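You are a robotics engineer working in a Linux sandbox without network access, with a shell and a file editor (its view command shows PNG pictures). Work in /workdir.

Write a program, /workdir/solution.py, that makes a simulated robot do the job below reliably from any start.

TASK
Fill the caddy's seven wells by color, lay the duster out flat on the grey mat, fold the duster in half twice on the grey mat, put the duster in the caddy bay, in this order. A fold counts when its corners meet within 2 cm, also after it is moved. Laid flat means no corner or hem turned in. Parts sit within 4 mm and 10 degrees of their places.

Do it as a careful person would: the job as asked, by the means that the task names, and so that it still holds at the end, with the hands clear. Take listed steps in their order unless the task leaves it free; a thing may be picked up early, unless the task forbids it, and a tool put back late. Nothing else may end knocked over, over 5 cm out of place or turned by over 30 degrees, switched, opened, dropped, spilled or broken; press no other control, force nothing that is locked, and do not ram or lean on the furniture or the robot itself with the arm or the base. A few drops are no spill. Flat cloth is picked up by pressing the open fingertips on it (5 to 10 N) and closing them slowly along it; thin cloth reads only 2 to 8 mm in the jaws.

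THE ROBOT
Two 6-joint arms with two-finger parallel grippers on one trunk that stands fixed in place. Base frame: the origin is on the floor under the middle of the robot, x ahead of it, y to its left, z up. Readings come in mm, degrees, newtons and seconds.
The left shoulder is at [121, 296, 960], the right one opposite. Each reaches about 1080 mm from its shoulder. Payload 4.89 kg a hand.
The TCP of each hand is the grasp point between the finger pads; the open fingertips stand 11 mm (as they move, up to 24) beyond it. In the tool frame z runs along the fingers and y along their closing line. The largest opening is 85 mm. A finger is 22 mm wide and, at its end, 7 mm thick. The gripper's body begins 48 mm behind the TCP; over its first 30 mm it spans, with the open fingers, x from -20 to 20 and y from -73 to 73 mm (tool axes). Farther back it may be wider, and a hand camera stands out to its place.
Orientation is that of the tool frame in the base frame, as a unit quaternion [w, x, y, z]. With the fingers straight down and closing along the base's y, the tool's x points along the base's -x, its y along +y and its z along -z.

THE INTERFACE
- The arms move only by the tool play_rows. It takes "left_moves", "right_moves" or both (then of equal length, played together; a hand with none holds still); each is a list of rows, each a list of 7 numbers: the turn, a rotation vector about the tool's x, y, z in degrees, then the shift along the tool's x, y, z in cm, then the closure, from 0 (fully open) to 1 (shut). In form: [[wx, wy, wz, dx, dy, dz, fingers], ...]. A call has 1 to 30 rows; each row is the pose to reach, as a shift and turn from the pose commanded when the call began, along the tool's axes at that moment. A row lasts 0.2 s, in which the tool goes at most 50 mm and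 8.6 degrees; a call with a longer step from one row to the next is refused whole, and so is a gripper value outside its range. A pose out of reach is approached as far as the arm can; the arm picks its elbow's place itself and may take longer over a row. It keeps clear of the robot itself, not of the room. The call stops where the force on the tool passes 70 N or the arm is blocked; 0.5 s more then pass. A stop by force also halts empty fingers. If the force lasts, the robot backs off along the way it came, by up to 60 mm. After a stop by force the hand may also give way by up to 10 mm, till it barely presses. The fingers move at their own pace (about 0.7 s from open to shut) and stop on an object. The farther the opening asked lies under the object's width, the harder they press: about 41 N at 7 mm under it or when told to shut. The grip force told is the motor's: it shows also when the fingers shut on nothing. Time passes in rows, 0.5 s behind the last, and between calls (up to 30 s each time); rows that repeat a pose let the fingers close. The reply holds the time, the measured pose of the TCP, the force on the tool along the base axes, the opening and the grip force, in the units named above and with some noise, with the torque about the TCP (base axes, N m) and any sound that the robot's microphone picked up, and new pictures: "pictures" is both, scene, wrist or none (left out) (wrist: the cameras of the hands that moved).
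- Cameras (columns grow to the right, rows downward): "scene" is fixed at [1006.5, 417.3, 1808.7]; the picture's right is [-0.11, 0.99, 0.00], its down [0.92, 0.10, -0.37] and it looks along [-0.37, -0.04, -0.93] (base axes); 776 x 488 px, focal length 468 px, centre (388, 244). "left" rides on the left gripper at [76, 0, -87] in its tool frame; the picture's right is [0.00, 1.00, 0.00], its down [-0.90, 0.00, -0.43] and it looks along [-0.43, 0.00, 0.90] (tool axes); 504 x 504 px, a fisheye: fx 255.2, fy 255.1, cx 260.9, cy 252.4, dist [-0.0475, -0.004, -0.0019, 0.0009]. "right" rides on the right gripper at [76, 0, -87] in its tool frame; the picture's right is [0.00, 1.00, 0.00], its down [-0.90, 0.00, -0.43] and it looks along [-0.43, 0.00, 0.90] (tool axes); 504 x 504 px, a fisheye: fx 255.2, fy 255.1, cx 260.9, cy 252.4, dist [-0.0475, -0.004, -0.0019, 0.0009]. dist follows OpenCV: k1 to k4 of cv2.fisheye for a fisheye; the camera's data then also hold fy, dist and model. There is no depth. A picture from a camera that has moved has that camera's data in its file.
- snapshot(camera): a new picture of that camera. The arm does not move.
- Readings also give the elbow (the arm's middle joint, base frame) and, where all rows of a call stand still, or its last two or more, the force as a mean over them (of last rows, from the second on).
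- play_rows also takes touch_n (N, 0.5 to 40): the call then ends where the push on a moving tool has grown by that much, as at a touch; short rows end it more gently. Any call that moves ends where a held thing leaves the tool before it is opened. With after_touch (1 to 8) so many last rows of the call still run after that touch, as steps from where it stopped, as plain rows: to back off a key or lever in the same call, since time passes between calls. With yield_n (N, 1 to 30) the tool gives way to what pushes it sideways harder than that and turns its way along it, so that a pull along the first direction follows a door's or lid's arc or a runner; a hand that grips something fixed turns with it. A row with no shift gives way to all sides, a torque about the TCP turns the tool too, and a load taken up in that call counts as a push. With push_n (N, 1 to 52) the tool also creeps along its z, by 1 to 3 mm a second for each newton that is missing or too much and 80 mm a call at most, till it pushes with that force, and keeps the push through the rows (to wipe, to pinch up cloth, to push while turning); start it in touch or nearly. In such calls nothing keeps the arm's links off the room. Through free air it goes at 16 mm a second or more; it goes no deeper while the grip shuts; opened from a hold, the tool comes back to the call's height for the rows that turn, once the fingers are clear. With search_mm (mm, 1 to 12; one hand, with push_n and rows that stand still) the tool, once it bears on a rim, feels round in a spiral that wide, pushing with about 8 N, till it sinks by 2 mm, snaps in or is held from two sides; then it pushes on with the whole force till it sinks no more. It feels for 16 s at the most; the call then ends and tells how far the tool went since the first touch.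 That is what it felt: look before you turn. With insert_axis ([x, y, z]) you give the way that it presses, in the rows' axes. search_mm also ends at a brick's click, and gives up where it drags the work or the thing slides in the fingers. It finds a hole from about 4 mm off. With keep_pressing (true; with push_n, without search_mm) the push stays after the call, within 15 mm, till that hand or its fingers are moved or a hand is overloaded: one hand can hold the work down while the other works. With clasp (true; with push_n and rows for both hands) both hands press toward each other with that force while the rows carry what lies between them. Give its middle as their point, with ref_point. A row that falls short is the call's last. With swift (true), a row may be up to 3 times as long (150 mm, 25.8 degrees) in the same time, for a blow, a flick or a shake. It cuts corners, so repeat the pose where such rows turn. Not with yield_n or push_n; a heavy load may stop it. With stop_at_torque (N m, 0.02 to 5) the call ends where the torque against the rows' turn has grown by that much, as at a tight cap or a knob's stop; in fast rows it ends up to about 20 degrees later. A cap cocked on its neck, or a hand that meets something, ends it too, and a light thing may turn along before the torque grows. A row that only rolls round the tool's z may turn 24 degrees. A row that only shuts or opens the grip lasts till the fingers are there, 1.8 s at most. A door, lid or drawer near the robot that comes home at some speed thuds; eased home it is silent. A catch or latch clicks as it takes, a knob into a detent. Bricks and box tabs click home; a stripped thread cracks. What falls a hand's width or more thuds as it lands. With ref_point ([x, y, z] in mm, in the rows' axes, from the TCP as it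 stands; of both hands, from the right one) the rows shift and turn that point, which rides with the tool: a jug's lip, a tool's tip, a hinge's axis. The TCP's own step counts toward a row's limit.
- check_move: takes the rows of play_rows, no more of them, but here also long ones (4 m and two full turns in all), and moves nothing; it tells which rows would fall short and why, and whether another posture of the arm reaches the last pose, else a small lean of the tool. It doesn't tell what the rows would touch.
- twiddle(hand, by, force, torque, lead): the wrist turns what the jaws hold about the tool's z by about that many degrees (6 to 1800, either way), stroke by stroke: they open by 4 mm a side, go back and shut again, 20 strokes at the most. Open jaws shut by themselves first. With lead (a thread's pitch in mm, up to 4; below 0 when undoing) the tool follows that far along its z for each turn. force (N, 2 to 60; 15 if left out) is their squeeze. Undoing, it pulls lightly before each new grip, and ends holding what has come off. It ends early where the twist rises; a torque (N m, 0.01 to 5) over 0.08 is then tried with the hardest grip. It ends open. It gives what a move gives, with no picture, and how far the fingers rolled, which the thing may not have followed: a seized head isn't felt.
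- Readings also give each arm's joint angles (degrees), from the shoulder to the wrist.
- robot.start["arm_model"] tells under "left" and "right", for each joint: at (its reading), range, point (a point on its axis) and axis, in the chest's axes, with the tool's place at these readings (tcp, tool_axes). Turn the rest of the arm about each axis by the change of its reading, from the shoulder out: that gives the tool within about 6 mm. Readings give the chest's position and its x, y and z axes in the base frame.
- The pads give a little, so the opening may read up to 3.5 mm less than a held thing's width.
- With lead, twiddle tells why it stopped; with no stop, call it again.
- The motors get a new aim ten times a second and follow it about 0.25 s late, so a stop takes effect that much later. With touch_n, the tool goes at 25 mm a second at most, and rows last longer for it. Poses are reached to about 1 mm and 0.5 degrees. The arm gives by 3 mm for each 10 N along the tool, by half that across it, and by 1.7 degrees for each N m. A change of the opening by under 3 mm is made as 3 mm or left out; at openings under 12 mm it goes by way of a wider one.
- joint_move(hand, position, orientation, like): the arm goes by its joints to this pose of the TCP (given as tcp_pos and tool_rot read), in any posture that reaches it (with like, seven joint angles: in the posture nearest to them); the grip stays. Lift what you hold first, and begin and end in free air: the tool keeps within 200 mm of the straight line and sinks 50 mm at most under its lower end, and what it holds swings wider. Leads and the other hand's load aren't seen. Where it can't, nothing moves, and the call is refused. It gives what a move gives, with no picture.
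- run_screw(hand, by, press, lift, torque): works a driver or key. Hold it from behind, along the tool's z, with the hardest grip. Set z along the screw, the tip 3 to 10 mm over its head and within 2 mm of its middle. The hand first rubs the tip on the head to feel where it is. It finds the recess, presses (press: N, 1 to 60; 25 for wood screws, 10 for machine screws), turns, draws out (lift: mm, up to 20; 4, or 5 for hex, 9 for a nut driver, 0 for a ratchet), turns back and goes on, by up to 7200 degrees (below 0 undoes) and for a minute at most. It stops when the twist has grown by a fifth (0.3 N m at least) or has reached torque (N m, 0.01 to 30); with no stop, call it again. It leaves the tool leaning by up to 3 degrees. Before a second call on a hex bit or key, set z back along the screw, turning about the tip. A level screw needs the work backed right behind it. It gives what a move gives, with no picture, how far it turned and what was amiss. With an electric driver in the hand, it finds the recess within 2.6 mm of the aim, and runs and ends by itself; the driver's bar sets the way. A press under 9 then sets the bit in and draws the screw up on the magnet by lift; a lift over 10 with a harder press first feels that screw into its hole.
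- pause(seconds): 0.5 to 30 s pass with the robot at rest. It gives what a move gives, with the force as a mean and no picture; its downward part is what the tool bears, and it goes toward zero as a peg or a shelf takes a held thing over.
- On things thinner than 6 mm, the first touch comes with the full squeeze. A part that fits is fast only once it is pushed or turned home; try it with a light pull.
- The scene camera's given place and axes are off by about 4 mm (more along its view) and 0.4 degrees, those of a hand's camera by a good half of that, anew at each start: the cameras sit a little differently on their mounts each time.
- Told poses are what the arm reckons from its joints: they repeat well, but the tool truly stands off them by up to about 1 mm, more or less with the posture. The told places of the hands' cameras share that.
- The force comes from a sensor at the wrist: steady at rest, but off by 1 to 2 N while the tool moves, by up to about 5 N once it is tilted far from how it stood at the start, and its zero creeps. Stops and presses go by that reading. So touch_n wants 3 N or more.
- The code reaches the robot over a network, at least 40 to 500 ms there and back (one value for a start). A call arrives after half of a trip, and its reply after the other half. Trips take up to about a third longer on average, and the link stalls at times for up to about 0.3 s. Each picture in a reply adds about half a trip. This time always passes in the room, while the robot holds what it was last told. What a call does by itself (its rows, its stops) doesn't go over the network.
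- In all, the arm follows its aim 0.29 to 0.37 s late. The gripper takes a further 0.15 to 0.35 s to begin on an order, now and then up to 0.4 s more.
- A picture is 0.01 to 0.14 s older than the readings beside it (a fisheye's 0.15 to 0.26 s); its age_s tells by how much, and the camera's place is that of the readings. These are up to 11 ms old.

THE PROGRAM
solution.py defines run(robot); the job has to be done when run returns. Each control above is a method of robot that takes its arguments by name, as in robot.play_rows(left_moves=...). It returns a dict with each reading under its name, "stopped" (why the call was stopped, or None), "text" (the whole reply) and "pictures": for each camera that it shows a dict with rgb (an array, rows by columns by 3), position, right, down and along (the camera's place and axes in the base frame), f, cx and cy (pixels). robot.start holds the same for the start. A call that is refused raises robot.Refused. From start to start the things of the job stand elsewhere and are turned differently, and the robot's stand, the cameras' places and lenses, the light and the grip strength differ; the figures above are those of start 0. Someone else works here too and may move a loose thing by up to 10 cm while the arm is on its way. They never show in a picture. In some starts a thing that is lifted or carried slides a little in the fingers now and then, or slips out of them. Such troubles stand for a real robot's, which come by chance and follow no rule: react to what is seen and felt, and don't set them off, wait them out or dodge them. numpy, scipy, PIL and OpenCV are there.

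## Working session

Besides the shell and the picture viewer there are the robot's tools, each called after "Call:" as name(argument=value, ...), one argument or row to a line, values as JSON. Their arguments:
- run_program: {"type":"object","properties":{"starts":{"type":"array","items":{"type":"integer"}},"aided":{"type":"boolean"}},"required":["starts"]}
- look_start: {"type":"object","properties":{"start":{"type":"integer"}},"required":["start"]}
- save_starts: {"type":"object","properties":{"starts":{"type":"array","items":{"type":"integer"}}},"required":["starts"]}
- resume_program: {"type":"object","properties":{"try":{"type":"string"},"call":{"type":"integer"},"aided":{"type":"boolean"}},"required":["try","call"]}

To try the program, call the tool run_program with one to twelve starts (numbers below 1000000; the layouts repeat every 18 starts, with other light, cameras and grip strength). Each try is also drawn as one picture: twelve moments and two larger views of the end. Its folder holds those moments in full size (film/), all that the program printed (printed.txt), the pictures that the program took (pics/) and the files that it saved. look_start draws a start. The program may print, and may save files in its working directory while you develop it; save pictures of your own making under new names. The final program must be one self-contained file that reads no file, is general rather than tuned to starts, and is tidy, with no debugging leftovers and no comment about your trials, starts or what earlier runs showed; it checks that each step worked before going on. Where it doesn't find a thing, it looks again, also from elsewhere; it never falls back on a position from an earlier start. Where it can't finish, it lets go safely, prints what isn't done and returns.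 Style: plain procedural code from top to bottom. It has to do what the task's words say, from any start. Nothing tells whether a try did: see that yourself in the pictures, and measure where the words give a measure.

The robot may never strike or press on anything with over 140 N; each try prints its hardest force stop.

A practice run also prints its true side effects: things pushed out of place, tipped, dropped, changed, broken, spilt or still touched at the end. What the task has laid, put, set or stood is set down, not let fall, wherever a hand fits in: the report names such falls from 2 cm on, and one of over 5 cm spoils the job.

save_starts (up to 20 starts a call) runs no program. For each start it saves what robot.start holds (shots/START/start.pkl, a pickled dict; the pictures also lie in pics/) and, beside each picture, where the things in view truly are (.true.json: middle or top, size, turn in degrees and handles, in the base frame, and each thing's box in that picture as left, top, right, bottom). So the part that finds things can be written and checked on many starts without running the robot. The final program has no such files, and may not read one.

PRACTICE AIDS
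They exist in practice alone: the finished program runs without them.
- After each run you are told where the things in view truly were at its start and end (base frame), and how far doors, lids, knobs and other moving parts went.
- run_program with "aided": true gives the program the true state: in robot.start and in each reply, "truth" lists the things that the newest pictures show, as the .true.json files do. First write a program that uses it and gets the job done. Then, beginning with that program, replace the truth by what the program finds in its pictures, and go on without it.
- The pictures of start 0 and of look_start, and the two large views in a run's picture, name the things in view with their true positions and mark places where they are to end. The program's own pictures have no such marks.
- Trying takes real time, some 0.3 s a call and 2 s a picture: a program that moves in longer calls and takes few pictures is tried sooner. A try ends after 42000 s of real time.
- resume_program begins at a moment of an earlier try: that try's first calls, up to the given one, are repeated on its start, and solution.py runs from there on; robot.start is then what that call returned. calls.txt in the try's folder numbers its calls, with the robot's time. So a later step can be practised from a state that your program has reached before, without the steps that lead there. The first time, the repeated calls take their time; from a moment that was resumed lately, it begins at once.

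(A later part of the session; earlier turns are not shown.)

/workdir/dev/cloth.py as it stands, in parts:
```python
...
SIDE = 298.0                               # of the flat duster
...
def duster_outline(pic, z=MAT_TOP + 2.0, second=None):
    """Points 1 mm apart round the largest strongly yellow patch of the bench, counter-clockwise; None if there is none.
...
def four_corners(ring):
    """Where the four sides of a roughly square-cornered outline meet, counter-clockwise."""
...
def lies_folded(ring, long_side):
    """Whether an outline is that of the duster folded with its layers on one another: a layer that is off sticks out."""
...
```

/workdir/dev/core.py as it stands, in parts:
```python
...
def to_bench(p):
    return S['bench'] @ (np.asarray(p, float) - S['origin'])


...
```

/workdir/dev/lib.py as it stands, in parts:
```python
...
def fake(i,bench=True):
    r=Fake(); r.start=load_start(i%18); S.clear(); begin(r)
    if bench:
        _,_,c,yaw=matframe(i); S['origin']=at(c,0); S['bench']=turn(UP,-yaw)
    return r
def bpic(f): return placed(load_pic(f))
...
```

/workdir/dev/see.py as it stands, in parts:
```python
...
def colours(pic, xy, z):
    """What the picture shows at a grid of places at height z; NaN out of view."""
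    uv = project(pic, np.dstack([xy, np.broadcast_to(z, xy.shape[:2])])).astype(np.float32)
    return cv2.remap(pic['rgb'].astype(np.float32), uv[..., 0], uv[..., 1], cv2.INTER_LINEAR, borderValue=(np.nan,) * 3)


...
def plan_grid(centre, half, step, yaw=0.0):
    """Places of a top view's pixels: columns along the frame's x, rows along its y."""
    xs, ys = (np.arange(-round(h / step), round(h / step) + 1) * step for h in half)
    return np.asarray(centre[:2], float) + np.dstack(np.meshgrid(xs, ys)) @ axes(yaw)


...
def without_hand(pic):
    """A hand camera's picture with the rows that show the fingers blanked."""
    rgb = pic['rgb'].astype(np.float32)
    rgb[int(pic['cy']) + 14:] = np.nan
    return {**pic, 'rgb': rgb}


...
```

```bash
cd /workdir/dev; sed -n 1,460p cloth.py
```

```text
# ---------------------------------------------------------------- seeing the duster

SIDE = 298.0                               # of the flat duster
EDGE = -260.0                              # of the bench, from the mat's middle
OVERHANG = 17.0                            # lets the fingers take the duster by its faces
PIN = 21.5                                 # from a fold to the finger that holds the cloth down beside it
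CLOSE_LOOK = 915.0                         # height of a hand's camera with its fingers just clear of the parts
NEAREST_PINCH = 385.0                      # to a shoulder: a folded arm doesn't press evenly
LATE, TOO_LATE = 4200.0, 6000.0            # seconds; from the first on a doubtful fold is kept, at the second the job is given up


def late():
    return S['now']['clock'] > LATE


def disc(radius):
    return cv2.getStructuringElement(cv2.MORPH_ELLIPSE, (2 * radius + 1, 2 * radius + 1))


def duster_outline(pic, z=MAT_TOP + 2.0, second=None):
    """Points 1 mm apart round the largest strongly yellow patch of the bench, counter-clockwise; None if there is none.
    A second picture fills in what is out of the first one's view."""
    grid = plan_grid((130.0, 10.0), (560.0, 330.0), 1.0)
    plan = colours(pic, grid, z)
    yellow = cv2.GaussianBlur(yellowness(np.where(np.isnan(plan), colours(second, grid, z), plan) if second else plan), (0, 0), 1.0)
    if np.sum(yellow > 0.36) < 1500:
        return None
    level = np.percentile(yellow[yellow > 0.36], 75)
    core = cv2.morphologyEx(np.uint8(yellow > 0.66 * level), cv2.MORPH_OPEN, disc(2))
    mask = cv2.morphologyEx(cv2.dilate(core, disc(4)) & (yellow > 0.42 * level), cv2.MORPH_CLOSE, disc(2))
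    rings = cv2.findContours(mask, cv2.RETR_EXTERNAL, cv2.CHAIN_APPROX_NONE)[0]
    if not rings:
        return None
    column, row = max(rings, key=cv2.contourArea)[::-1, 0].T
    ring = ndimage.gaussian_filter1d(grid[row, column], 1.5, axis=0, mode='wrap')
    arc = np.cumsum(dist(ring, np.roll(ring, 1, 0)))
    return np.column_stack([np.interp(np.arange(arc[-1]), arc, c, period=arc[-1]) for c in ring.T])


def share(ring):
    """How much of the flat duster an outline covers."""
    return cv2.contourArea(np.float32(ring)) / SIDE ** 2


def cross(a, b):
    return a[..., 0] * b[..., 1] - a[..., 1] * b[..., 0]


def stretch(ring, first, last):
    return np.roll(ring, -first, 0)[:(last - first) % len(ring) + 1]


def line_through(points):
    along, spot = cv2.fitLine(np.float32(points), cv2.DIST_HUBER, 1.0, 0.01, 0.01).reshape(2, 2).astype(float)
    return spot, along * np.sign(along @ (points[-1] - points[0]) + 1e-9)


def meeting(a, b):
    return a[0] + a[1] * cross(b[0] - a[0], b[1]) / (cross(a[1], b[1]) + 1e-9)


def four_corners(ring):
    """Where the four sides of a roughly square-cornered outline meet, counter-clockwise."""
    marks = np.sort(cv2.convexHull(np.float32(ring[::4]), returnPoints=False)[:, 0]) * 4
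    hull = ring[marks]
    spans = cross(hull[None, :, None] - hull[:, None, None], hull[None, None, :] - hull[:, None, None])
    i, j = np.unravel_index((spans.max(2) - spans.min(2)).argmax(), spans.shape[:2])
    marks = np.sort(marks[[i, spans[i, j].argmin(), j, spans[i, j].argmax()]])
    sides = [stretch(ring, a, b) for a, b in zip(marks, np.roll(marks, -1))]
    lines = [line_through(side[len(side) // 12:len(side) - len(side) // 12]) for side in sides]
    return np.array([meeting(lines[k - 1], lines[k]) for k in range(4)])


def side_lengths(ring):
    quad = four_corners(ring)
    return dist(quad, np.roll(quad, -1, 0))


def likely_corners(ring):
    """Points of an outline that may be corners of the cloth: how unlike one each is, its index, and the directions of its two hems."""
    onward, back = (np.roll(ring, -step, 0) - ring for step in (30, -30))
    angle = np.degrees(np.arctan2(cross(onward, back), np.sum(onward * back, 1))) % 360.0
    found = []
    for k in np.flatnonzero((ndimage.minimum_filter1d(angle, 61, mode='wrap') == angle) & (angle < 135.0)):
        hems = stretch(ring, k + 10, k + 70), stretch(ring, k - 70, k - 10)[::-1]
        lines = [line_through(hem) for hem in hems]
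        bent = sum(abs(cross(hem - spot, along)).max() for hem, (spot, along) in zip(hems, lines))
        skew = abs(wrap(bearing(lines[1][1]) - bearing(lines[0][1]) - 90.0))
        found.append((min(bent / 5.0, 2.0) + skew / 15.0 + min(dist(meeting(*lines), ring[k]) / 15.0, 1.5), k, lines[0][1], lines[1][1]))
    return found


def hem_at(pic, spot, outward, reach=30.0):
    """Where the yellow ends on a line through `spot`."""
    grid = plan_grid(spot, (reach, 8.0), 0.5, bearing(outward))
    profile = yellowness(colours(pic, grid, MAT_TOP + 1.0)).mean(0)
    return grid[16, np.convolve(profile, [-1, -1, -1, -1, 0, 1, 1, 1, 1], 'valid').argmax() + 4]


def edge_inside(pic, corner, z):
    """Whether a sharp edge shows near a corner of the folded duster, well inside its outline: a layer that is short or turned in."""
    sharpest, grain = [], []
    for yaw in range(0, 180, 20):
        grid = plan_grid(corner, (88.0, 88.0), 0.5, yaw)
        plan = np.nan_to_num(colours(pic, grid, z))
        yellow = cv2.GaussianBlur(yellowness(plan), (0, 0), 2.0)
        cloth = cv2.morphologyEx(np.uint8(yellow >= 0.6 * np.percentile(yellow, 95)), cv2.MORPH_CLOSE, disc(5))
        for ring in sorted(cv2.findContours(cloth, cv2.RETR_EXTERNAL, cv2.CHAIN_APPROX_SIMPLE)[0], key=cv2.contourArea)[-1:]:
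            cv2.fillConvexPoly(cloth, cv2.convexHull(ring), 1)
        inside = (0.5 * ndimage.distance_transform_edt(cloth & (plan.max(2) > 30.0)) > 13.0) & (dist(grid, corner) < 75.0)
        if not inside.any():
            return True
        bend = abs(ndimage.gaussian_filter(tone(plan[..., :2].mean(2)), (5.0, 2.0), order=(0, 2)))[inside]
        sharpest.append(bend.max())
        grain.append(np.median(bend))
    log('#e%.1f' % (max(sharpest) / np.mean(grain))) #DBG
    return max(sharpest) > 10.5 * np.mean(grain)


def survey():
    """The duster's outline with both hands drawn back; a hand's camera looks at what the scene camera misses."""
    for hand in HANDS + HANDS:
        park(hand)
    scene = snap('scene')
    ring, spots = duster_outline(scene), np.array([(0.0, -60.0), (300.0, -60.0), (0.0, 160.0), (300.0, 160.0), (-200.0, -150.0)])
    dbg_cloth('survey') #DBG
    if ring is not None:
        half = np.array(scene['rgb'].shape[1::-1]) / 2
        cut = ring[(abs(project(scene, np.insert(ring, 2, MAT_TOP, 1)) - half) > half - 3.0).any(1)]
        if not len(cut) and share(ring) > 0.08:
            return ring
        spots = [(cut if len(cut) else ring).mean(0) - [0.0, 30.0], *spots]
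    for spot in spots:
        ring = duster_outline(scene, second=without_hand(look_from(S['lead'], spot, 1100.0, 0.0)))
        park(S['lead'])
        log('# second look') #DBG
        if ring is not None and share(ring) > 0.08:
            return ring
    raise Trouble('the duster is not to be seen')


def view_over(centre, yaw, height):
    """A picture from above, taken along `yaw`, which makes it truest across that line."""
    hand, aside = S['lead'], 0.4 * (height - CLOSE_LOOK)
    views = [(at(centre + side * aside * heading(a), height) - rot(a, 8.0) @ LENS, rot(a, 8.0))
             for side, rot in ((-1.0, reach_rot), (1.0, tool_rot)) for a in (yaw, yaw + 180.0)]
    views = [view for view in views if margin(hand, *view) > 0.0]
    if views:
        travel(hand, *views[0], 0.0)
    return without_hand(look(hand) if views else look_from(hand, centre, height, 0.0))


# ---------------------------------------------------------------- planning for one or both hands

def tip_pose(tip, R, opening=0.0):
    """The TCP's place with the fingertips over `tip` and their lowest edge at its height."""
    return tip - finger_length(opening) * R[:, 2] + 11.0 * abs(R[2, 0]) * UP


def arm_gap(poses):
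    """The least gap between the two arms, taken as chains of balls."""
    chains = []
    for hand, (p, R) in poses.items():
        base, elbow, fore, neck, wrist, _ = posture(hand, p, R)[2]
        side, flange = neck - fore, p - 110.0 * R[:, 2]
        links = [(base + side, elbow + side, 70.0), (elbow, fore, 50.0), (neck, wrist, 50.0),
                 (wrist, flange, 50.0), (flange, p, 30.0), (flange, p + R @ LENS, 30.0)]
        chains.append(np.concatenate([np.linspace([*a, radius], [*b, radius], 12) for a, b, radius in links]))
    a, b = chains[0][:, None], chains[-1]
    return np.min(np.linalg.norm(a[..., :3] - b[:, :3], axis=2) - a[..., 3] - b[:, 3]) if len(chains) > 1 else np.inf


def reaching(hand, tip, R, opening=0.0):
    """TCP and rotation that bring the fingertips to `tip`, swung outward as far as the reach asks for, and that swing
    (degrees; infinite if none does). Near the bench both fingertips stay at one height."""
    height, outward = tip[2] - MAT_TOP, np.cross(at(tip - shoulder(hand), 0.0), UP)
    pivots = [R[:, 1] * np.sign(R[:, 1] @ outward + 1e-9)] * int(height < 20.0) + [outward] * int(height > 10.0)
    for axis, swing in itertools.product(pivots, range(0, 58, 3)):
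        Q = turn(axis, swing) @ R
        if min(margin(hand, tip_pose(tip + rise * UP, Q), Q) for rise in (0.0, 70.0 * (height < 20.0))) > 6.0:
            return tip_pose(tip, Q, opening), Q, swing
    return tip_pose(tip, R, opening), R, np.inf


def splayed(tip, yaw, other):
    """The tool's rotation along `yaw`, leaning away from the other hand's fingertips where they are close."""
    return tool_rot(yaw, np.clip((240.0 - dist(tip, other)) / 5.0, 0.0, 22.0) * np.sign(heading(yaw) @ (other - tip)[:2]))


def plan_ways(ways):
    """Fingertip places and rotations along each hand's way, a list of places and closing directions that begins with the pinch;
    None if the arms can't go there."""
    choices = []
    for (hand, way), other in zip(ways.items(), reversed(ways.values())):
        choices.append([])
        for side in (90.0, -90.0):
            track = [(tip, splayed(tip, closing + side, near)) for (tip, closing), (near, _) in zip(way, other)]
            poses = [reaching(hand, *stop) for stop in track]
            swings, rolls = np.array([(swing, posture(hand, p, R)[1]) for p, R, swing in poses]).T
            if swings.max() < np.inf and np.all(abs(np.diff(rolls)) < 150.0) and dist(way[0][0], shoulder(hand)) > NEAREST_PINCH:
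                above = poses[0][0] + 70.0 * UP, poses[0][1]
                choices[-1].append((swings.max() + 2 * swings[0] + abs(rolls).max() / 10, track, [above] + [stop[:2] for stop in poses]))
    for combination in sorted(itertools.product(*choices), key=lambda c: sum(choice[0] for choice in c)):
        if all(arm_gap(dict(zip(ways, poses))) > 12.0 for poses in zip(*[choice[2] for choice in combination])):
            return dict(zip(ways, [choice[1] for choice in combination]))
    return None


def bar_ways(grips, route):
    """Ways for two hands that hold the ends of a line of cloth. `grips` gives each hand's pinch as place and closing direction,
    `route` the line's middle, height, bearing from the left hand to the right, and length."""
    ways = {}
    for hand, sign in zip(HANDS, (-0.5, 0.5)):
        xy, closing = grips[hand]
        ways[hand] = [(at(xy, MAT_TOP), closing)]
        across = 90.0 * round(wrap(closing - route[0][2]) / 90.0)
        ways[hand] += [(at(middle + sign * length * heading(yaw), MAT_TOP + z), yaw + across) for middle, z, yaw, length in route]
    return ways


def swung(grips, height, start, yaw):
    """A route that lifts a line of cloth to this height and takes it, turning, to a new place."""
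    line = grips['right'][0] - grips['left'][0]
    middle, length = (grips['right'][0] + grips['left'][0]) / 2, np.linalg.norm(line)
    turning = wrap(yaw - bearing(line))
    steps = [(0.0, 60.0), (0.25, height), (0.5, height), (0.75, height), (1.0, height)]
    return [(middle + t * (start - middle), z, bearing(line) + t * turning, length) for t, z in steps]


# ---------------------------------------------------------------- handling cloth

def together(*legs, speed=150.0, **options):
    """Moves hands in step. Each leg gives, by hand, (place, rotation, opening) and the least number of rows."""
    now = {hand: (*pose(hand), S['opening'][hand]) for stops, _ in legs for hand in stops}
    tracks = {hand: [] for hand in now}
    for stops, rows in legs:
        for hand, old in now.items():
            now[hand] = p, R, _ = [a if b is None else b for a, b in zip(old, (*stops.get(hand, ()), None, None, None))]
            rows = max(rows, np.linalg.norm(p - old[0]) / (0.2 * speed), np.degrees(Rotation.from_matrix(old[1].T @ R).magnitude()) / 8.0)
        for hand in now:
            tracks[hand].append((*now[hand], np.ceil(rows)))
    return play({hand: sample(hand, track, speed) for hand, track in tracks.items()}, **options)


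def shifted(hands, shift):
    return {hand: (pose(hand)[0] + shift,) for hand in hands}


def opened(hands, opening):
    return {hand: (None, None, opening) for hand in hands}


def has_cloth(hands):
    return all(0.8 < width(hand) < 18.0 for hand in hands)


def press(grips, opening, push=7.5, floor=MAT_TOP):
    """Sets the open fingertips on the cloth, at a place and with a rotation for each hand."""
    over = lambda z: {hand: (tip_pose(at(xy, floor + z), R, opening), R, opening) for hand, (xy, R) in grips.items()}
    together((over(22.0), 2), (over(7.0), 3))
    together((opened(grips, opening), 7), push_n=push)


def gather(hands, push=7.5):
    """Closes the pressed fingers slowly along the cloth and eases off."""
    if not together((opened(hands, 0.0), 9), ({}, 2), push_n=push) and 'force' not in (S['now']['stopped'] or ''):
        log('  GATHER CUT', S['now']['text'][:400].replace('\n', ' '), [S['now'][h + '_joint angles'] for h in hands]) #DBG
        together((opened(hands, 0.0), 1), ({}, 3), push_n=push)
    log('  gathered', [(round(force(hand)[2], 1), width(hand)) for hand in hands], S['now']['stopped'] or '') #DBG
    together((shifted(hands, 6.0 * UP), 2), ({}, 2))
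    return has_cloth(hands)


def follow(tracks, first, last=None, speed=130.0):
    """Takes the held cloth along a part of the planned tracks, keeping each hand as far off its track as it is now.
    Tells whether the cloth is still in the fingers."""
    off = {hand: track[first - 1][1].T @ at(fingertips(hand) - track[first - 1][0], 0.0) for hand, track in tracks.items()}
    legs = [({hand: reaching(hand, tip + at(R @ off[hand], 0.0), R)[:2] for hand, (tip, R) in zip(tracks, stops)}, 1)
            for stops in zip(*tracks.values())]
    arrived = together(*legs[first:last], speed=speed)
    if not arrived: log('LOST', [width(hand) for hand in HANDS]) #DBG
    return has_cloth(tracks) and (arrived or together(legs[first:last][-1], speed=speed) or has_cloth(tracks))


def fingertips(hand):
    p, R = pose(hand)
    return p + finger_length(S['opening'][hand]) * R[:, 2]


def hands_apart():
    return dist(fingertips('left'), fingertips('right'))


def rise_clear(hands):
    """Lifts the empty hands off the bench, drawing the right one aside where the arms would meet."""
    together((shifted(hands, 26.0 * UP), 3))
    (p, R), left = pose('right'), pose('left')
    if arm_gap({'left': left, 'right': (p + 70.0 * UP, R)}) < 25.0:
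        aside = [p + at(120.0 * heading(yaw), 15.0) for yaw in range(0, 360, 30)]
        move('right', (max(aside, key=lambda q: min(arm_gap({'left': left, 'right': (q, R)}), 3.0 * margin('right', q, R))), R))
    together((shifted(hands, 35.0 * UP), 2))


def let_go(hands, opening=30.0):
    """Lays down whatever still hangs from the hands, opens and rises."""
    laden = [hand for hand in hands if S['opening'][hand] == 0.0 and has_cloth([hand]) and fingertips(hand)[2] > MAT_TOP + 50.0]
    if len(laden) == 1:
        hand, tip = laden[0], fingertips(laden[0])
        park(HANDS[hand == 'left'])
        goals = [reaching(hand, at([20.0, -20.0] + 150.0 * heading(yaw), MAT_TOP + 20.0), pose(hand)[1]) for yaw in range(0, 360, 30)]
        move(hand, max(goals, key=lambda goal: dist(goal[0], tip) - goal[2])[:2], speed=130.0)
    elif laden:
        together((shifted(laden, (MAT_TOP + 25.0 - min(fingertips(hand)[2] for hand in laden)) * UP), 1), speed=130.0)
    hands = laden or hands
    together((opened(hands, opening), 3), ({}, 2))
    rise_clear(hands)


def iron(strokes, length=85.0, floor=MAT_TOP):
    """Holds the cloth down with one fingertip while the other slides outward over it, turning out what is turned in.
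    `strokes` gives, by hand, the place that is held, the outward direction and the tool's rotation."""
    def spread(opening, z):
        return {hand: (tip_pose(at(held + opening / 2 * outward, z[hand]), R, opening), R, opening)
                for hand, (held, outward, R) in strokes.items()}

    together((spread(14.0, dict.fromkeys(strokes, floor + 35.0)), 2))
    press({hand: (held + 7.0 * outward, R) for hand, (held, outward, R) in strokes.items()}, 14.0, 6.0, floor)
    level = {hand: fingertips(hand)[2] - 11.0 * abs(R[2, 0]) for hand, (_, _, R) in strokes.items()}
    together(*[(spread(opening, level), 1) for opening in np.linspace(18.0, length, int(length / 5))], ({}, 2), push_n=6.0)
    log('  ironed', [(force(h).round().tolist(), width(h)) for h in strokes], S['now']['stopped'] or '') #DBG
    together(({hand: (pose(hand)[0] + 8.0 * UP, None, 85.0) for hand in strokes}, 2))
    together((shifted(strokes, 40.0 * UP), 1))


def level_spot(xy, R, opening, inward):
    """The nearest place inward where both fingertips stand on one side of the mat's edge."""
    for spot in xy + np.arange(0.0, 45.0, 3.0)[:, None] * inward:
        first, second = ((abs(spot + side * (opening / 2 + 3.0) * R[:2, 1]) < MAT_HALF).all() for side in (-1.0, 1.0))
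        if first == second:
            return spot
    return xy


def arrive(poses):
    """Brings the hands to their poses one after the other; where the arms would meet on the way, in the other order."""
    for first in (S['lead'], *HANDS):
        order = sorted(poses, key=lambda hand: hand != first)
        if all(travel(hand, *poses[hand]) for hand in order):
            return True
        for hand in order[::-1] + order:
            park(hand)
    return False


def hover(tracks, opening):
    """Brings the hands over the pinches that their tracks begin with."""
    rotation = {hand: reaching(hand, *track[0])[1] for hand, track in tracks.items()}
    return arrive({hand: (tip_pose(tracks[hand][0][0] + 70.0 * UP, R), R, opening) for hand, R in rotation.items()})


def pinch_corners(tracks, corners, opening):
    """Looks at each corner from close above, corrects the aim by what it sees, and pinches."""
    if not hover(tracks, 85.0):
        return False
    grips = {}
    for hand, (corner, inward) in corners.items():
        ring, R = duster_outline(look(hand)), reaching(hand, *tracks[hand][0])[1]
        near = [] if ring is None else ring[dist(ring, corner) < 28.0]
        if len(near) < 20:
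            return False
        seen = near[np.argmin(near @ inward)]
        log('  corner', hand, corner, seen - corner) #DBG
        grips[hand] = level_spot(tracks[hand][0][0][:2] + seen - corner, R, opening, inward), R
    press(grips, opening)
    return gather(list(grips))


# ---------------------------------------------------------------- laying the duster flat

def room_to_pinch(xy):
    """Whether the open fingers find the bench here, clear of the caddy."""
    return not over_caddy(xy, 45.0) and xy[1] > EDGE + 22.0


def tip_grips(ring, toward):
    """Pinches at the likely corners of an outline, those farthest along `toward` first: the corner with its inward direction,
    and the pinch's place with its closing direction."""
    grips = []
    for _, k, onward, back in sorted(likely_corners(ring), key=lambda c: c[0] - ring[c[1]] @ toward):
        for hem, across in itertools.permutations(sorted((onward, back), key=lambda along: -along @ toward)):
            grips.append(((ring[k], unit(onward + back)), (ring[k] + 31.0 * hem + 13.0 * across, bearing(hem))))
    return [grip for grip in grips if room_to_pinch(grip[1][0])]


def drag_by_corner(grips, goal, ahead, stops):
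    """Takes the duster by the first corner that the hand reaches and gets hold of, and draws it along `ahead` to the goal.
    `stops` are places on the way, as their distances before the goal and their heights."""
    hand, missed = S['lead'], []
    for (held, (xy, closing)), turning in itertools.product(grips, (1.0, 0.5, 0.0)):
        trailing = closing + turning * wrap(bearing(-ahead) - bearing(held[1]))
        way = [(at(xy, MAT_TOP), closing), (at(xy + 25.0 * ahead, MAT_TOP + 60.0), closing)]
        way += [(at(goal - short * ahead, MAT_TOP + z), trailing) for short, z in (*stops, (30.0, 65.0), (-5.0, 35.0), (0.0, 18.0))]
        tracks = len(missed) < 3 and closing not in missed and plan_ways({hand: way})
        if tracks:
            log('drag', held[0], round(closing), stops[0]) #DBG
            pinched = pinch_corners(tracks, {hand: held}, 45.0)
            if pinched:
                follow(tracks, 1)
            let_go([hand], 45.0)
            if pinched:
                return
            missed.append(closing)


def drag_onto_mat(ring):
    """Draws the duster low across the mat by one corner, which opens it out behind."""
    goal = np.array([-140.0, -10.0])
    ahead = unit(goal - ring.mean(0))
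    drag_by_corner(tip_grips(ring, ahead / 40.0), goal, ahead, [(0.65 * dist(ring, goal).min(), 70.0)])


def lift_from_bay(ring):
    """Takes the duster back to the mat by a pinch near its last fold."""
    hand, bay = S['lead'], on_caddy(BAY)
    spot = bay + [np.clip(ring[abs(ring[:, 1] - bay[1]) < 10.0, 0].max() - bay[0] - 40.0, 0.0, 40.0), 0.0]
    stops = ((spot, 6.0, 0.0), (spot, 60.0, 0.0), (bay - [30.0, 0.0], 290.0, 0.0), ((260.0, -170.0), 290.0, 45.0),
             ((40.0, -190.0), 250.0, 90.0), ((30.0, -130.0), 150.0, 90.0), ((20.0, 30.0), 80.0, 90.0), ((20.0, 70.0), 20.0, 90.0))
    tracks = plan_ways({hand: [(at(xy, MAT_TOP + z), closing) for xy, z, closing in stops]})
    log('# lift', bool(tracks)) #DBG
    if tracks and hover(tracks, 43.0):
        press({hand: (spot, reaching(hand, *tracks[hand][0])[1])}, 43.0, floor=WELL_FLOOR + 4.0)
        if gather([hand]):
            follow(tracks, 1)
        let_go([hand], 45.0)


def lay_frame():
    """The bearing from the left hand to the right at which both reach well, and the place for the flat duster."""
    return (-80.0, np.array([14.0, -30.0])) if S['oblique'] else (0.0, np.array([0.0, -42.0]))


def plan_lay(grips, side, span, reach, height):
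    """Tracks that hang the duster between the hands, stretch it to `span` and lay it down on the mat to one side,
    with the hands ending `reach` beyond the mat's middle; and the way that it is drawn."""
    yaw, centre = lay_frame()
    ahead = heading(yaw + 90.0 * side)
    end = centre + reach * ahead
    route = swung(grips, height, end - (height - 20.0) * ahead, yaw)
    stops = (height - 20.0, height), (height - 45.0, height - 50.0), (80.0, 80.0), (10.0, 25.0), (0.0, 12.0)
    route += [(end - back * ahead, z, route[-1][2], span) for back, z in stops]
    return all(room_to_pinch(xy) for xy, _ in grips.values()) and plan_ways(bar_ways(grips, route)), ahead


def hang_and_lay(tracks, held, opening):
    """Pinches two corners, hangs the duster taut between them and lays it down; tells whether it is still held."""
    if not (pinch_corners(tracks, held, opening) and follow(tracks, 1, 6)):
        return False
    together(({hand: reaching(hand, *track[6])[:2] for hand, track in tracks.items()}, 8), touch_n=6.0)
```

```bash
cd /workdir/dev; sed -n 460,870p cloth.py
```

```text
    together(({hand: reaching(hand, *track[6])[:2] for hand, track in tracks.items()}, 8), touch_n=6.0)
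    log('  taut', hands_apart().round(), width('left'), width('right')) #DBG
    for k in range(6, len(tracks['left'])):
        (left, _), (right, _) = stops = [tracks[hand][k] for hand in HANDS]
        tips = (left + right) / 2 + np.outer([-0.5, 0.5], hands_apart() * unit(right - left))
        for hand, (_, R), tip, other in zip(HANDS, stops, tips, tips[::-1]):
            tracks[hand][k] = tip, splayed(tip, bearing(R[:, 1]) - 90.0, other)
    return has_cloth(HANDS) and follow(tracks, 7)


def open_out(ring, folded):
    """Opens a bunched or twice folded duster. Hung from any point, its lowest one is a corner; hung from that, the opposite
    corner is lowest. Stretched between those two, it falls into a triangle, whose short sides are hems."""
    ahead = heading(-15.0)
    toward = heading(-135.0) / 20.0 if folded else ahead / 100.0
    for _ in range(3):
        drag_by_corner(tip_grips(ring, toward), np.array([255.0, -130.0]), ahead, [(360.0, 250.0), (380.0, 425.0), (365.0, 370.0)])
        ring, toward = survey(), -ahead / 10.0
        log('# rope', round(np.ptp(ring @ ahead))) #DBG
        if np.ptp(ring @ ahead) > 335.0:
            break
    for ends in itertools.product(tip_grips(ring, -ahead / 10.0)[:4], tip_grips(ring, ahead / 10.0)[:4]):
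        held, grips = ({hand: end[k] for hand, end in zip(HANDS, ends)} for k in (0, 1))
        tracks, _ = plan_lay(grips, -1, 375.0, 85.0, 240.0)
        if tracks:
            log('# stretch') #DBG
            hang_and_lay(tracks, held, 45.0)
            let_go(HANDS, 45.0)
            break
    ring = survey()
    lay_by_hem(ring, likely_corners(ring))


def lay_hem_down(tracks, ahead):
    """Lets the held hem go, tips it forward and irons it out: first well inside the corners, whose tips would else turn under."""
    ends, S['ironed'] = {hand: fingertips(hand)[:2] for hand in HANDS}, ahead
    together(({hand: (pose(hand)[0] + at(18.0 * ahead, -5.0), None, 40.0) for hand in HANDS}, 5),
             (shifted(HANDS, at(28.0 * ahead, -5.0)), 3), (shifted(HANDS, at(28.0 * ahead, 35.0)), 2))
    for back, inward in ((55.0, 45.0), (25.0, 10.0)):
        spots = {hand: end + inward * unit(sum(ends.values()) / 2 - end) for hand, end in ends.items()}
        iron({hand: (spot - back * ahead, ahead, reaching(hand, at(spot + 20.0 * ahead, MAT_TOP), tracks[hand][-1][1])[1])
              for hand, spot in spots.items()})
    rise_clear(HANDS)
    for hand in HANDS:
        park(hand, 35.0 * (S['oblique'] and hand == 'left'))


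def hem_flaw(ring, a, b):
    """How unlike one whole hem the outline is between two corners. A short one must have a notch, where a pleat ends."""
    chord, hem = ring[b[1]] - ring[a[1]], stretch(ring, a[1], b[1])
    slack, aside = SIDE - np.linalg.norm(chord), cross(hem - hem[0], unit(chord))
    hull = cv2.convexHull(np.float32([*hem, hem.mean(0) + 200.0 * heading(bearing(chord) + 90.0)]))
    notch = max(cv2.pointPolygonTest(hull, tuple(point), True) for point in hem[::3])
    wrong_length = max(slack / np.interp(notch, [4.0, 9.0], [20.0, 100.0]), -slack / 4.0 - 2.0)
    return a[0] + b[0] + wrong_length + aside.max() / 20.0 + 9.0 * (slack > 175.0)


def hem_grip(corner, along, other):
    """Place and closing direction of a pinch across the hem that leaves a corner by `along`.
    It is farther along at a narrow corner, and at one that is off the bench."""
    inward = heading(bearing(along) + 90.0 * np.sign(cross(along, other)))
    narrow = np.clip((other @ along - 0.35) / 0.35, 0.0, 1.0)
    spots = corner + np.arange(16.0 + 30.0 * narrow, 70.0, 4.0)[:, None] * along + (30.0 - 9.0 * narrow) * inward
    return next(filter(room_to_pinch, spots), spots[0]), bearing(inward)


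def lay_by_hem(ring, corners, worst=14.0):
    """Hangs the duster from the two likeliest ends of a hem and lays it on the mat; False if no such hem is in reach.
    Where it can be, it is flipped: drawn over itself, so that the held hem comes to lie on top and can be ironed out."""
    hems = [(hem_flaw(ring, a, b), a, b) for a, b in itertools.permutations(corners, 2)]
    unflipped = 2.5 if share(ring) < 0.75 else worst
    choices = [(flaw + unflipped * (not flipped), a, b, flipped) for flaw, a, b in hems if flaw < worst for flipped in (True, False)]
    for _, a, b, flipped in sorted(choices, key=lambda choice: choice[0]):
        order = 1 if (ring[b[1]] - ring[a[1]]) @ heading(lay_frame()[0]) > 0.0 else -1
        ends = dict(zip(HANDS, [(ring[a[1]], a[2], a[3]), (ring[b[1]], b[3], b[2])][::order]))
        grips = {hand: hem_grip(*end) for hand, end in ends.items()}
        tracks, ahead = plan_lay(grips, order if flipped else -order, SIDE - 36.0, SIDE / 2 - 55.0, 290.0)
        if tracks:
            log('lay', round(_, 1), ring[a[1]].round(), ring[b[1]].round(), ahead.round(), flipped) #DBG
            held = {hand: (corner, unit(along + other)) for hand, (corner, along, other) in ends.items()}
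            if hang_and_lay(tracks, held, 40.0) and flipped and hands_apart() > 225.0:
                lay_hem_down(tracks, ahead)
            else:
                let_go(HANDS, 45.0)
            return True
    return False


def unfold(ring):
    """Hangs the doubled duster from the loose hem of its top layer, which lets the other layer fall away; False if that is out of reach."""
    return lay_by_hem(ring, [(3.0 * (ring[k, 0] > ring[:, 0].mean()), k, *hems) for _, k, *hems in likely_corners(ring)])


def on_mat(ring):
    return bool((abs(ring) < MAT_HALF + 3.0).all())


def corner_lack(ring):
    """The corners that an outline's sides make, and how far it stays from each."""
    quad = four_corners(ring)
    return quad, np.array([dist(ring, corner).min() for corner in quad])


def bluntness(ring, corner):
    """How much of the outline's tip is missing near this corner, going by the hems right beside it."""
    k = dist(ring, corner).argmin()
    return dist(ring, meeting(line_through(stretch(ring, k - 40, k - 14)), line_through(stretch(ring, k + 14, k + 40)))).min()


def corners_out(ring, slack):
    log('#b%d' % max(bluntness(ring, c) for c in four_corners(ring))) #DBG
    return all(max(lack, bluntness(ring, corner)) < slack for corner, lack in zip(*corner_lack(ring)))


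def iron_corners(ring, slack):
    """Irons outward over each corner that is turned in; False if there is none in reach."""
    quad, lacks = corner_lack(ring)
    ironed = False
    for corner, lack in zip(quad[lacks > slack], lacks[lacks > slack]):
        outward = unit(corner - quad.mean(0))
        held, length = corner - (2.0 * lack + 32.0) * outward, min(2.0 * lack + 40.0, 78.0)
        for hand in sorted(HANDS, key=lambda hand: abs(dist(shoulder(hand), held) - 650.0)):
            tracks = plan_ways({hand: [(at(held + along * outward, MAT_TOP), bearing(outward)) for along in (7.0, length / 2)]})
            if tracks and hover(tracks, 14.0):
                log('#i%d' % lack) #DBG
                iron({hand: (held, outward, max((reaching(hand, *stop) for stop in tracks[hand]), key=lambda found: found[2])[1])}, length)
                rise_clear([hand])
                park(hand)
                ironed = True
                break
    return ironed


def lies_flat(ring, slack):
    if share(ring) < 0.88:
        return False
    quad, lack = corner_lack(ring)
    sides = side_lengths(ring)
    dent = max(cv2.pointPolygonTest(np.float32(quad), tuple(point), True) for point in ring[::5])
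    log('flat?', round(share(ring), 3), sides.round(), np.round(lack, 1), round(dent, 1)) #DBG
    return share(ring) > 0.985 - slack / 250.0 and max(SIDE - 8.0 - sides.min(), lack.max() + 1.5, dent - 2.0) < slack and on_mat(ring)


def lay_flat(folded):
    """Drags, hangs and irons the duster till it lies flat on the mat; tells its outline.
    The longer it gets no flatter, the more freely the corners are chosen; once it is nearly flat, the worst ones are taken."""
    chance, widest, stalls, slack, touched_up = np.random.default_rng(int(S['now']['clock'])), 0.0, 0, 10.0, False
    S['ironed'] = np.zeros(2)
    while S['now']['clock'] < TOO_LATE:
        ring = survey()
        if lies_flat(ring, slack):
            ring = measured(ring, MAT_TOP + 2.0)
            if ring is not None and corners_out(ring, slack + 1.0) and plan_fold(crease_line(ring)):
                return ring
            ring = survey()
        touched_up = not touched_up and share(ring) > 0.92 and on_mat(ring) and iron_corners(ring, slack - 2.0)
        if touched_up:
            continue
        slack = min(slack + 0.5 * (share(ring) > 0.92), 14.0)
        stalls = 0 if share(ring) > widest + 0.03 else stalls + 1
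        widest = max(widest, share(ring))
        corners = [((flaw if share(ring) < 0.92 else max(3.0 - flaw, 0.0)) + min(stalls, 2) * chance.random(), *rest)
                   for flaw, *rest in likely_corners(ring)]
        bunched = share(ring) < (0.7 if stalls % 4 == 3 else 0.4 if folded else 0.33)
        if cv2.pointPolygonTest(np.float32(ring), tuple(on_caddy(BAY)), True) > 20.0:
            lift_from_bay(ring)
        elif ring[:, 0].mean() > MAT_HALF[0]:
            drag_onto_mat(ring)
        elif folded and 0.4 < share(ring) < 0.6 and unfold(ring):
            folded = False
        elif bunched or not lay_by_hem(ring, corners, 14.0 if share(ring) > 0.42 else 7.0):
            open_out(ring, folded)
            widest, folded = 0.0, False
    raise Trouble('the duster does not lie flat')


# ---------------------------------------------------------------- the first fold

def midline(ring, yaw):
    """The middles of the two opposite sides of an outline that lie along `yaw`, in that order."""
    quad = four_corners(ring)
    middles = (quad + np.roll(quad, -1, 0)) / 2
    k = np.argmin(middles @ heading(yaw))
    return middles[k], middles[k - 2]


def measured(ring, z):
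    """The duster's outline after a close look along its midline; None where that doesn't agree with `ring`.
    Along the line of sight the place of `ring` is the truer one."""
    near, far = midline(ring, 90.0)
    close = duster_outline(view_over((near + far) / 2, bearing(far - near), 1100.0), z)
    if close is None or abs(share(close) - share(ring)) > 0.08:
        return None
    off = ((near + far) - np.sum(midline(close, 90.0), 0)) / 2
    log('close', round(share(close), 3), side_lengths(close).round(1), four_corners(close).round().astype(int).tolist(), 'off', off.round(1)) #DBG
    return close + (off @ unit(far - near)) * unit(far - near) if np.linalg.norm(off) < 12.0 else None


def crease_line(ring):
    """The ends of the cloth's own midline. Ironing leaves a low ridge, so the ironed half looks narrower than it is."""
    near, far = midline(ring, 90.0)
    across = heading(bearing(far - near) - 90.0)
    slack = SIDE - 1.0 - 2.0 * np.mean([dist(end, (near + far) / 2) for end in midline(ring, bearing(across))])
    return np.array([near, far]) + np.clip(slack / 2, 0.0, 5.0) * round(S['ironed'] @ across) * across


def plan_fold(line):
    """Tracks that lift the duster by this line, trail its halves to the right and lay it down with one end over the bench's edge."""
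    along, end = unit(line[1] - line[0]), np.array([188.0 if S['oblique'] else 110.0, EDGE - OVERHANG + dist(*line) / 2])
    stops = (265.0, 30.0, 124.0), (150.0, 30.0, 106.0), (105.0, 0.0, 93.0), (20.0, 0.0, 22.0), (0.0, 0.0, 12.0)
    for inside, far in itertools.product((25.0, 40.0, 55.0), sorted(HANDS, key=lambda hand: hand != S['lead'])):
        grips = {hand: (line[1] - inside * along if hand == far else line[0] + inside * along, bearing(along) + 90.0) for hand in HANDS}
        route = swung(grips, 165.0, end + [-270.0, 30.0], -90.0 if far == 'left' else 90.0)
        route += [(end + [-back, inward], z, *route[-1][2:]) for back, inward, z in stops]
        tracks = plan_ways(bar_ways(grips, route))
        if tracks:
            log('  plan', inside, far) #DBG
            return tracks
    return None


def fold_once(ring):
    """Doubles the flat duster by hanging it from its midline. A thick pinch has taken more of one half and is let go."""
    line = crease_line(ring)
    log('fold 1', *line, 'mid', *midline(ring, 90.0), 'ironed', S['ironed'].round(1)); dbg_cloth('flat') #DBG
    tracks = plan_fold(line)
    for hand in HANDS:
        park(hand)
    if hover(tracks, 43.0):
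        press({hand: (track[0][0], reaching(hand, *track[0])[1]) for hand, track in tracks.items()}, 43.0)
        if gather(HANDS) and max(map(width, HANDS)) < 5.9:
            follow(tracks, 1)
        let_go(HANDS)


def lies_folded(ring, long_side):
    """Whether an outline is that of the duster folded with its layers on one another: a layer that is off sticks out."""
    if abs(share(ring) * 2.0 * SIDE / long_side - 1.0) > 0.2:
        return False
    quad, lack = corner_lack(ring)
    excess = np.sort(side_lengths(ring)) - [SIDE / 2, SIDE / 2, long_side, long_side]
    dent = max(abs(cv2.pointPolygonTest(np.float32(quad), tuple(point), True)) for point in ring[::5])
    log('folded?', round(share(ring), 3), excess.round(1), lack.round(1), round(dent, 1)); dbg_save(long_side, ring) #DBG
    return excess.max() < 21.0 and excess[-1] * (long_side == SIDE) < 5.0 and excess.min() > -22.0 and lack.max() < 17.0 and dent < 15.0


# ---------------------------------------------------------------- the second fold

def face_rot(hand, tilt):
    """Fingers slanting down toward the bench, one above the other; wrist and camera keep away from the other hand."""
    return turn([1.0, 0.0, 0.0], tilt) @ tool_rot(0.0 if hand == 'left' else 180.0, 7.0)


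def jaw_pose(tip, R, opening=0.0):
    """TCP, rotation and opening with the end of the lower finger's pad at `tip`."""
    return np.asarray(tip, float) + opening / 2 * np.sign(R[1, 1]) * R[:, 1] - finger_length(opening) * R[:, 2], R, opening


def face_leg(xs, ys, z, tilt):
    """A leg that brings the shut fingertips of both hands to these places, slanting as much more as the reach asks for."""
    stops = {}
    for hand, x, y in zip(HANDS, xs, np.broadcast_to(ys, 2)):
        slants = [jaw_pose([x, y, MAT_TOP + z], face_rot(hand, slant)) for slant in np.arange(tilt, 61.0, 3.0)]
        stops[hand] = next((stop for stop in slants if margin(hand, *stop[:2]) > 6.0), slants[-1])
    return stops, 1


def edge_poses(xs, out, z, opening):
    """Poses with the lower fingertips at these places along the bench's edge, so far out from it and so high over it."""
    return {hand: jaw_pose([x, EDGE - out, TABLE + z], face_rot(hand, 50.0 if S['oblique'] else 60.0), opening) for hand, x in zip(HANDS, xs)}


def take_overhang(xs):
    """Brings a finger of each hand up under the cloth that juts over the bench's edge and closes the other one on it."""
    stop = lambda *place: edge_poses(xs, *place)
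    together((stop(35.0, -36.0, 85.0), 2))
    for out in (2.8, 5.5):
        together((stop(out, -36.0, 85.0), 4), ({}, 1))
        if together((stop(out, -12.0, 85.0), 8), touch_n=6.0):
            together((stop(out, 5.0, 85.0), 3), ({}, 1), *[(stop(3.5, 5.0, w), 1) for w in np.linspace(76.0, 0.0, 10)], ({}, 3))
            log('# faces', [width(hand) for hand in HANDS], out) #DBG
            return all(1.2 < width(hand) < 5.5 for hand in HANDS)
    together((stop(35.0, -36.0, 85.0), 2), (stop(35.0, 20.0, 85.0), 2))
    return False


def slip_out():
    """Lifts the upper fingers off the cloth and draws the lower ones out from under it."""
    held = {hand: (fingertips(hand), pose(hand)[1]) for hand in HANDS}
    stop = lambda back, up: {hand: jaw_pose(tip + [0.0, -back, up], R, 16.0) for hand, (tip, R) in held.items()}
    together((stop(0.0, 0.0), 3), ({}, 2), (stop(24.0, 3.0), 5), (stop(50.0, 80.0), 2))


def trailing_corner(pic, x, outward):
    """The near corner, on the side toward `outward`, of the cloth that trails from the hands."""
    end = hem_at(pic, np.array([x, -193.0]), heading(-90.0), 45.0)
    side = hem_at(pic, end + 15.0 * outward + [0.0, 18.0], outward, 35.0)
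    return np.array([side[0], hem_at(pic, np.array([side[0], end[1]]) - 14.0 * outward, heading(-90.0), 15.0)[1]])


def bring_end_back(xs, sides):
    """Lays the held end of the duster on the one that trails under it; False where that one, seen from below now, isn't even."""
    together(face_leg(xs, -108.0, 80.0, 15.0), ({}, 3), speed=100.0)
    pics = [snap(hand) for hand in HANDS]
    corners = np.array([trailing_corner(pic, x, heading(yaw)) for pic, x, yaw in zip(pics, xs, (180.0, 0.0))])
    log('  trailing', corners.round(1).tolist()); dbg_cloth('back') #DBG
    xs, ys = xs + np.mean(corners[:, 0] - sides) - 5.0, corners[:, 1] + 14.0
    together(face_leg(xs, ys + 15.0, 25.0, 40.0), face_leg(xs, ys, 11.0, 45.0), ({}, 2), speed=80.0)
    return late() or not edge_inside(pics[0], corners[0], MAT_TOP + 3.0)


def fold_again(ring):
    """Takes the doubled duster by its jutting end, wipes it over the bench's edge onto the mat and brings that end back onto the other.
    False where it has to be laid out anew."""
    band = ring[abs(ring[:, 1] - EDGE - 8.0) < 8.0]
    if len(band) < 20 or abs(np.ptp(band[:, 0]) - SIDE / 2) > 25.0:
        return False
    sides = np.array([band[:, 0].min(), band[:, 0].max()])
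    xs = sides + [16.0, -16.0]
    overhangs = 1.25 * (EDGE - np.array([ring[abs(ring[:, 0] - x) < 10.0, 1].min() for x in xs]))
    log('# over', overhangs.round()) #DBG
    park(S['lead'])
    if not (abs(overhangs - 20.0).max() < 11.0 and overhangs[1] - overhangs[0] < 9.5 and arrive(edge_poses(xs, 35.0, 70.0, 85.0))):
        return False
    even = True
    if take_overhang(xs):
        dbg_cloth('gripped', 'left') #DBG
        aside = min(0.0, MAT_HALF[0] - 18.0 - sides[1])
        way = [(EDGE - 30.0, 290.0, 15.0), (EDGE - 42.0, 290.0, 15.0), (EDGE - 38.0, 170.0, 15.0), (EDGE - 38.0, 170.0, 15.0),
               (-180.0, 100.0, 15.0), (-50.0, 100.0, 21.0), (32.0, 108.0, 27.0)]
        together(face_leg(xs, EDGE - 5.0, 40.0, 45.0), *[face_leg(xs + aside, *stop) for stop in way], ({}, 2), speed=140.0)
        even = has_cloth(HANDS)
        if even:
            even = bring_end_back(xs + aside, sides + aside)
        else:
            together(face_leg(xs + aside, *way[-1]), face_leg(xs + aside, 32.0, 15.0, 45.0), speed=140.0)
    slip_out()
    return even


# ---------------------------------------------------------------- stowing

def scoop(hand, fold, outward, R):
    """Holds the folded duster down with one fingertip near its fold, while the other slides on the mat and turns the fold up against it.
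    Tells whether the fingers hold just the four layers; where they don't, the next try takes a wider or a narrower flap."""
    def stop(opening, z):
        Q = turn(np.cross(UP, at(outward, 0.0)), np.degrees(4.0 / (max(opening, 12.0) + 7.0))) @ R
        return tip_pose(at(fold - flap * outward, z), Q, opening) + opening / 2 * np.sign(Q[:2, 1] @ outward) * Q[:, 1], Q, opening

    flap, span, push = S['flap'], S['flap'] + 17.0, 17.0
    travel(hand, *stop(span, MAT_TOP + 70.0))
    expected, fold = fold, hem_at(look(hand), fold, outward)
    log('# fold seen', round((fold - expected) @ outward, 1), flap) #DBG
    if dist(fold, expected) > 10.0:
        return False
    move(hand, stop(span, MAT_TOP + 26.0), (*stop(span, MAT_TOP + 9.0), 3))
    move(hand, (None, None, None, 8), push_n=push)
    z = pose(hand)[0][2] - stop(span, 0.0)[0][2]
    move(hand, *[stop(opening, z) for opening in np.arange(span - 3.5, 11.0, -3.5)], stop(0.0, z), (None, None, None, 4), push_n=push)
    taken = width(hand)
    move(hand, (pose(hand)[0] + 9.0 * UP, None, None, 2), (None, None, None, 2))
    log('  scooped %s>%s' % (taken, width(hand))); dbg_cloth('scooped', hand) #DBG
    S['flap'] = flap + 3.0 * np.sign(8.5 - taken)
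    return width(hand) > 2.2 and taken < 8.5


def stow(ring):
    """Takes the folded duster by the middle of its last fold, swings it round on the mat and draws it over the wall into the bay.
    It never hangs free, which would let its layers part. Tells whether it got as far as the caddy."""
    hand, (loose, fold) = S['lead'], midline(ring, 90.0)
    sight_caddy(hand)
    closing, yaw = bearing(fold - loose), (S['caddy'][1] + 45.0) % 90.0 - 45.0
    outward, pivot = heading(closing), loose + SIDE / 4 * heading(closing - 90.0)
    arm = axes(closing) @ (fold - PIN * outward - pivot)
    swing = zip(np.linspace(closing, yaw + 10.0, 7), np.linspace(0.0, 12.0, 7), [0.0] + [14.0] * 5 + [22.0])
    way = [(at(pivot + (arm + [onward, 0.0]) @ axes(angle), MAT_TOP + z), angle) for angle, onward, z in swing]
    lay = (-140.0, 70.0), (-10.0, 70.0), (46.0, 45.0), (58.0, 22.0), (56.0, 12.0)
    way += [(at(on_caddy(BAY) + step * heading(yaw), WELL_FLOOR + z), yaw) for step, z in lay]
    tracks = plan_ways({hand: way}) if room_to_pinch(fold) else None
    log('stow', bool(tracks)); dbg_cloth('packet') #DBG
    if not tracks:
        return False
    if scoop(hand, fold, outward, reaching(hand, *tracks[hand][0])[1]):
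        follow(tracks, 1, speed=80.0)
    there = over_caddy(fingertips(hand)[:2])
    let_go([hand], 24.0 if there else PIN + 10.0)
    return there


def well_folded(ring, long_side, toward, z):
    """Checks the folded duster's outline, then looks closely at its loose corner, which lies `toward` from its middle."""
    if ring is None or late() or not lies_folded(ring, long_side):
        return ring is not None and late()
    quad = four_corners(ring)
    corner = quad[np.argmax(quad @ heading(toward))]
    pic = view_over(corner - 21.0 * heading(toward), 90.0, CLOSE_LOOK)
    dbg_save('close%d' % toward if z != MAT_TOP + 3.0 else 'doubled', ring, pic) #DBG
    return not edge_inside(pic, corner, z)


def in_bay():
    """The duster's outline if it lies inside the bay, else None."""
    ring = duster_outline(view_over(on_caddy(BAY), 90.0, 965.0), WELL_FLOOR + 6.0)
    dbg_cloth('stowed') #DBG
    if ring is not None: log('# bay', side_lengths(ring).round(), ((ring - on_caddy(BAY)) @ axes(S['caddy'][1]).T).min(0), ((ring - on_caddy(BAY)) @ axes(S['caddy'][1]).T).max(0)) #DBG
    return ring if ring is not None and abs((ring - on_caddy(BAY)) @ axes(S['caddy'][1]).T).max() < BAY_HALF + 10.0 else None
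```

```bash
cd /workdir/dev; grep snapshot ../runs/164_start261/calls.txt | tail -32 | awk '{printf "%s:%s ", $1,$2}'; cat t85.py; ls ../runs/164_start261/pics/*.png | sort -t/ -k5 -n | tail -24 | xargs -n1 basename | tr '\n' ' '
```

```text
104:168.3 111:179.9 114:183.5 117:191.7 131:219.8 147:259.6 154:271.9 161:284.3 164:289.1 170:305.1 173:310.6 183:335.1 187:346.9 189:348.5 214:418.1 217:426.1 219:433.1 230:456.6 233:465.6 248:521.2 251:529.2 254:532.9 265:570.7 266:571.0 271:586.9 274:592.8 277:600.8 280:605.9 283:612.5 295:648.6 298:651.8 301:654.8 # raw wrist pictures of a run between two times
import sys
from lib import *
r,s,t0,t1,step=map(int,sys.argv[1:6]); fake(s); run='/workdir/runs/%03d_start%d'%(r,s); ims=[]; size=int(sys.argv[6]) if len(sys.argv)>6 else 250
T=[float(l.split()[1]) for l in open(run+'/calls.txt') if 'snapshot' in l]
fs=[f for f in sorted(glob.glob(run+'/pics/*.png'),key=lambda f:int(f.split('/')[-1].split('_')[0])) if not f.split('/')[-1].startswith('000')]
for t,f in [(t,f) for t,f in zip(T,fs) if t0<=t<=t1][::step]:
    p=bpic(f)
    im=np.nan_to_num(colours(p,plan_grid((170,-20),(420,300),840/size/1.4)[::-1],724.)).astype(np.uint8) if 'scene' in f else p['rgb'][:360]
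    im=cv2.resize(im,(int(size*1.4),size),interpolation=cv2.INTER_AREA); cv2.putText(im,'%d %s'%(t,p['position'].round().astype(int)),(2,12),0,0.45,(255,0,255),1); ims.append(im)
n=int(1750/size/1.4); ims+=[ims[0]*0]*(-len(ims)%n)
cv2.imwrite('/workdir/my/a.png',np.vstack([np.hstack(ims[i:i+n]) for i in range(0,len(ims),n)])[...,::-1])
198_right.png 205_scene.png 208_right.png 219_scene.png 223_left.png 225_right.png 254_scene.png 257_right.png 259_scene.png 271_scene.png 274_right.png 291_scene.png 294_right.png 297_right.png 309_left.png 310_right.png 316_scene.png 319_right.png 322_right.png 325_right.png 328_right.png 341_right.png 344_right.png 348_right.png 
```

```bash
cd /workdir/dev; cat > t93.py <<'E'
from lib import *
fake(261); d='/workdir/runs/164_start261/pics/'
P=lambda n:bpic(d+n+'.png')
ims=[]
def top(n,c,h,z,st): 
    im=np.nan_to_num(colours(P(n),plan_grid(c,(h,h),2*h/440)[::-1],z)).astype(np.uint8)[:440,:440].copy(); cv2.putText(im,n,(2,14),0,0.5,(255,0,255),1); ims.append(im)
top('294_right',(40,-120),190,725,1); top('297_right',(0,-10),90,725,1); top('309_left',(0,-190),90,725,1); top('310_right',(80,-190),90,725,1)
top('319_right',(35,-110),120,728,1); top('322_right',(0,-160),90,728,1); top('341_right',(508,-112),120,732,1); top('344_right',(470,-70),90,731,1)
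cv2.imwrite('/workdir/my/a.png',np.vstack([np.hstack(ims[i:i+4]) for i in range(0,len(ims),4)])[...,::-1])
for n,z,L in (('294_right',725,SIDE),('319_right',728,SIDE/2),('341_right',732,SIDE/2)):
    dbg_save=lambda *a:0
    r=duster_outline(without_hand(P(n)),z); lies_folded(r,L); print(four_corners(r).round())
print([to_bench(c).round() for c in [[767,-579,727],[762,-562,732],[757,-560,731],[761,-567,734]]])
E
python3 t93.py
```

```text
folded? 0.473 [ -5.    1.2 -11.1 -10.8] [0.5 2.3 4.3 7.1] 5.8Traceback (most recent call last):
  File "/workdir/dev/t93.py", line 12, in <module>
    r=duster_outline(without_hand(P(n)),z); lies_folded(r,L); print(four_corners(r).round())
                                            ~~~~~~~~~~~^^^^^
  File "<string>", line 702, in lies_folded
NameError: name 'dbg_save' is not defined
```

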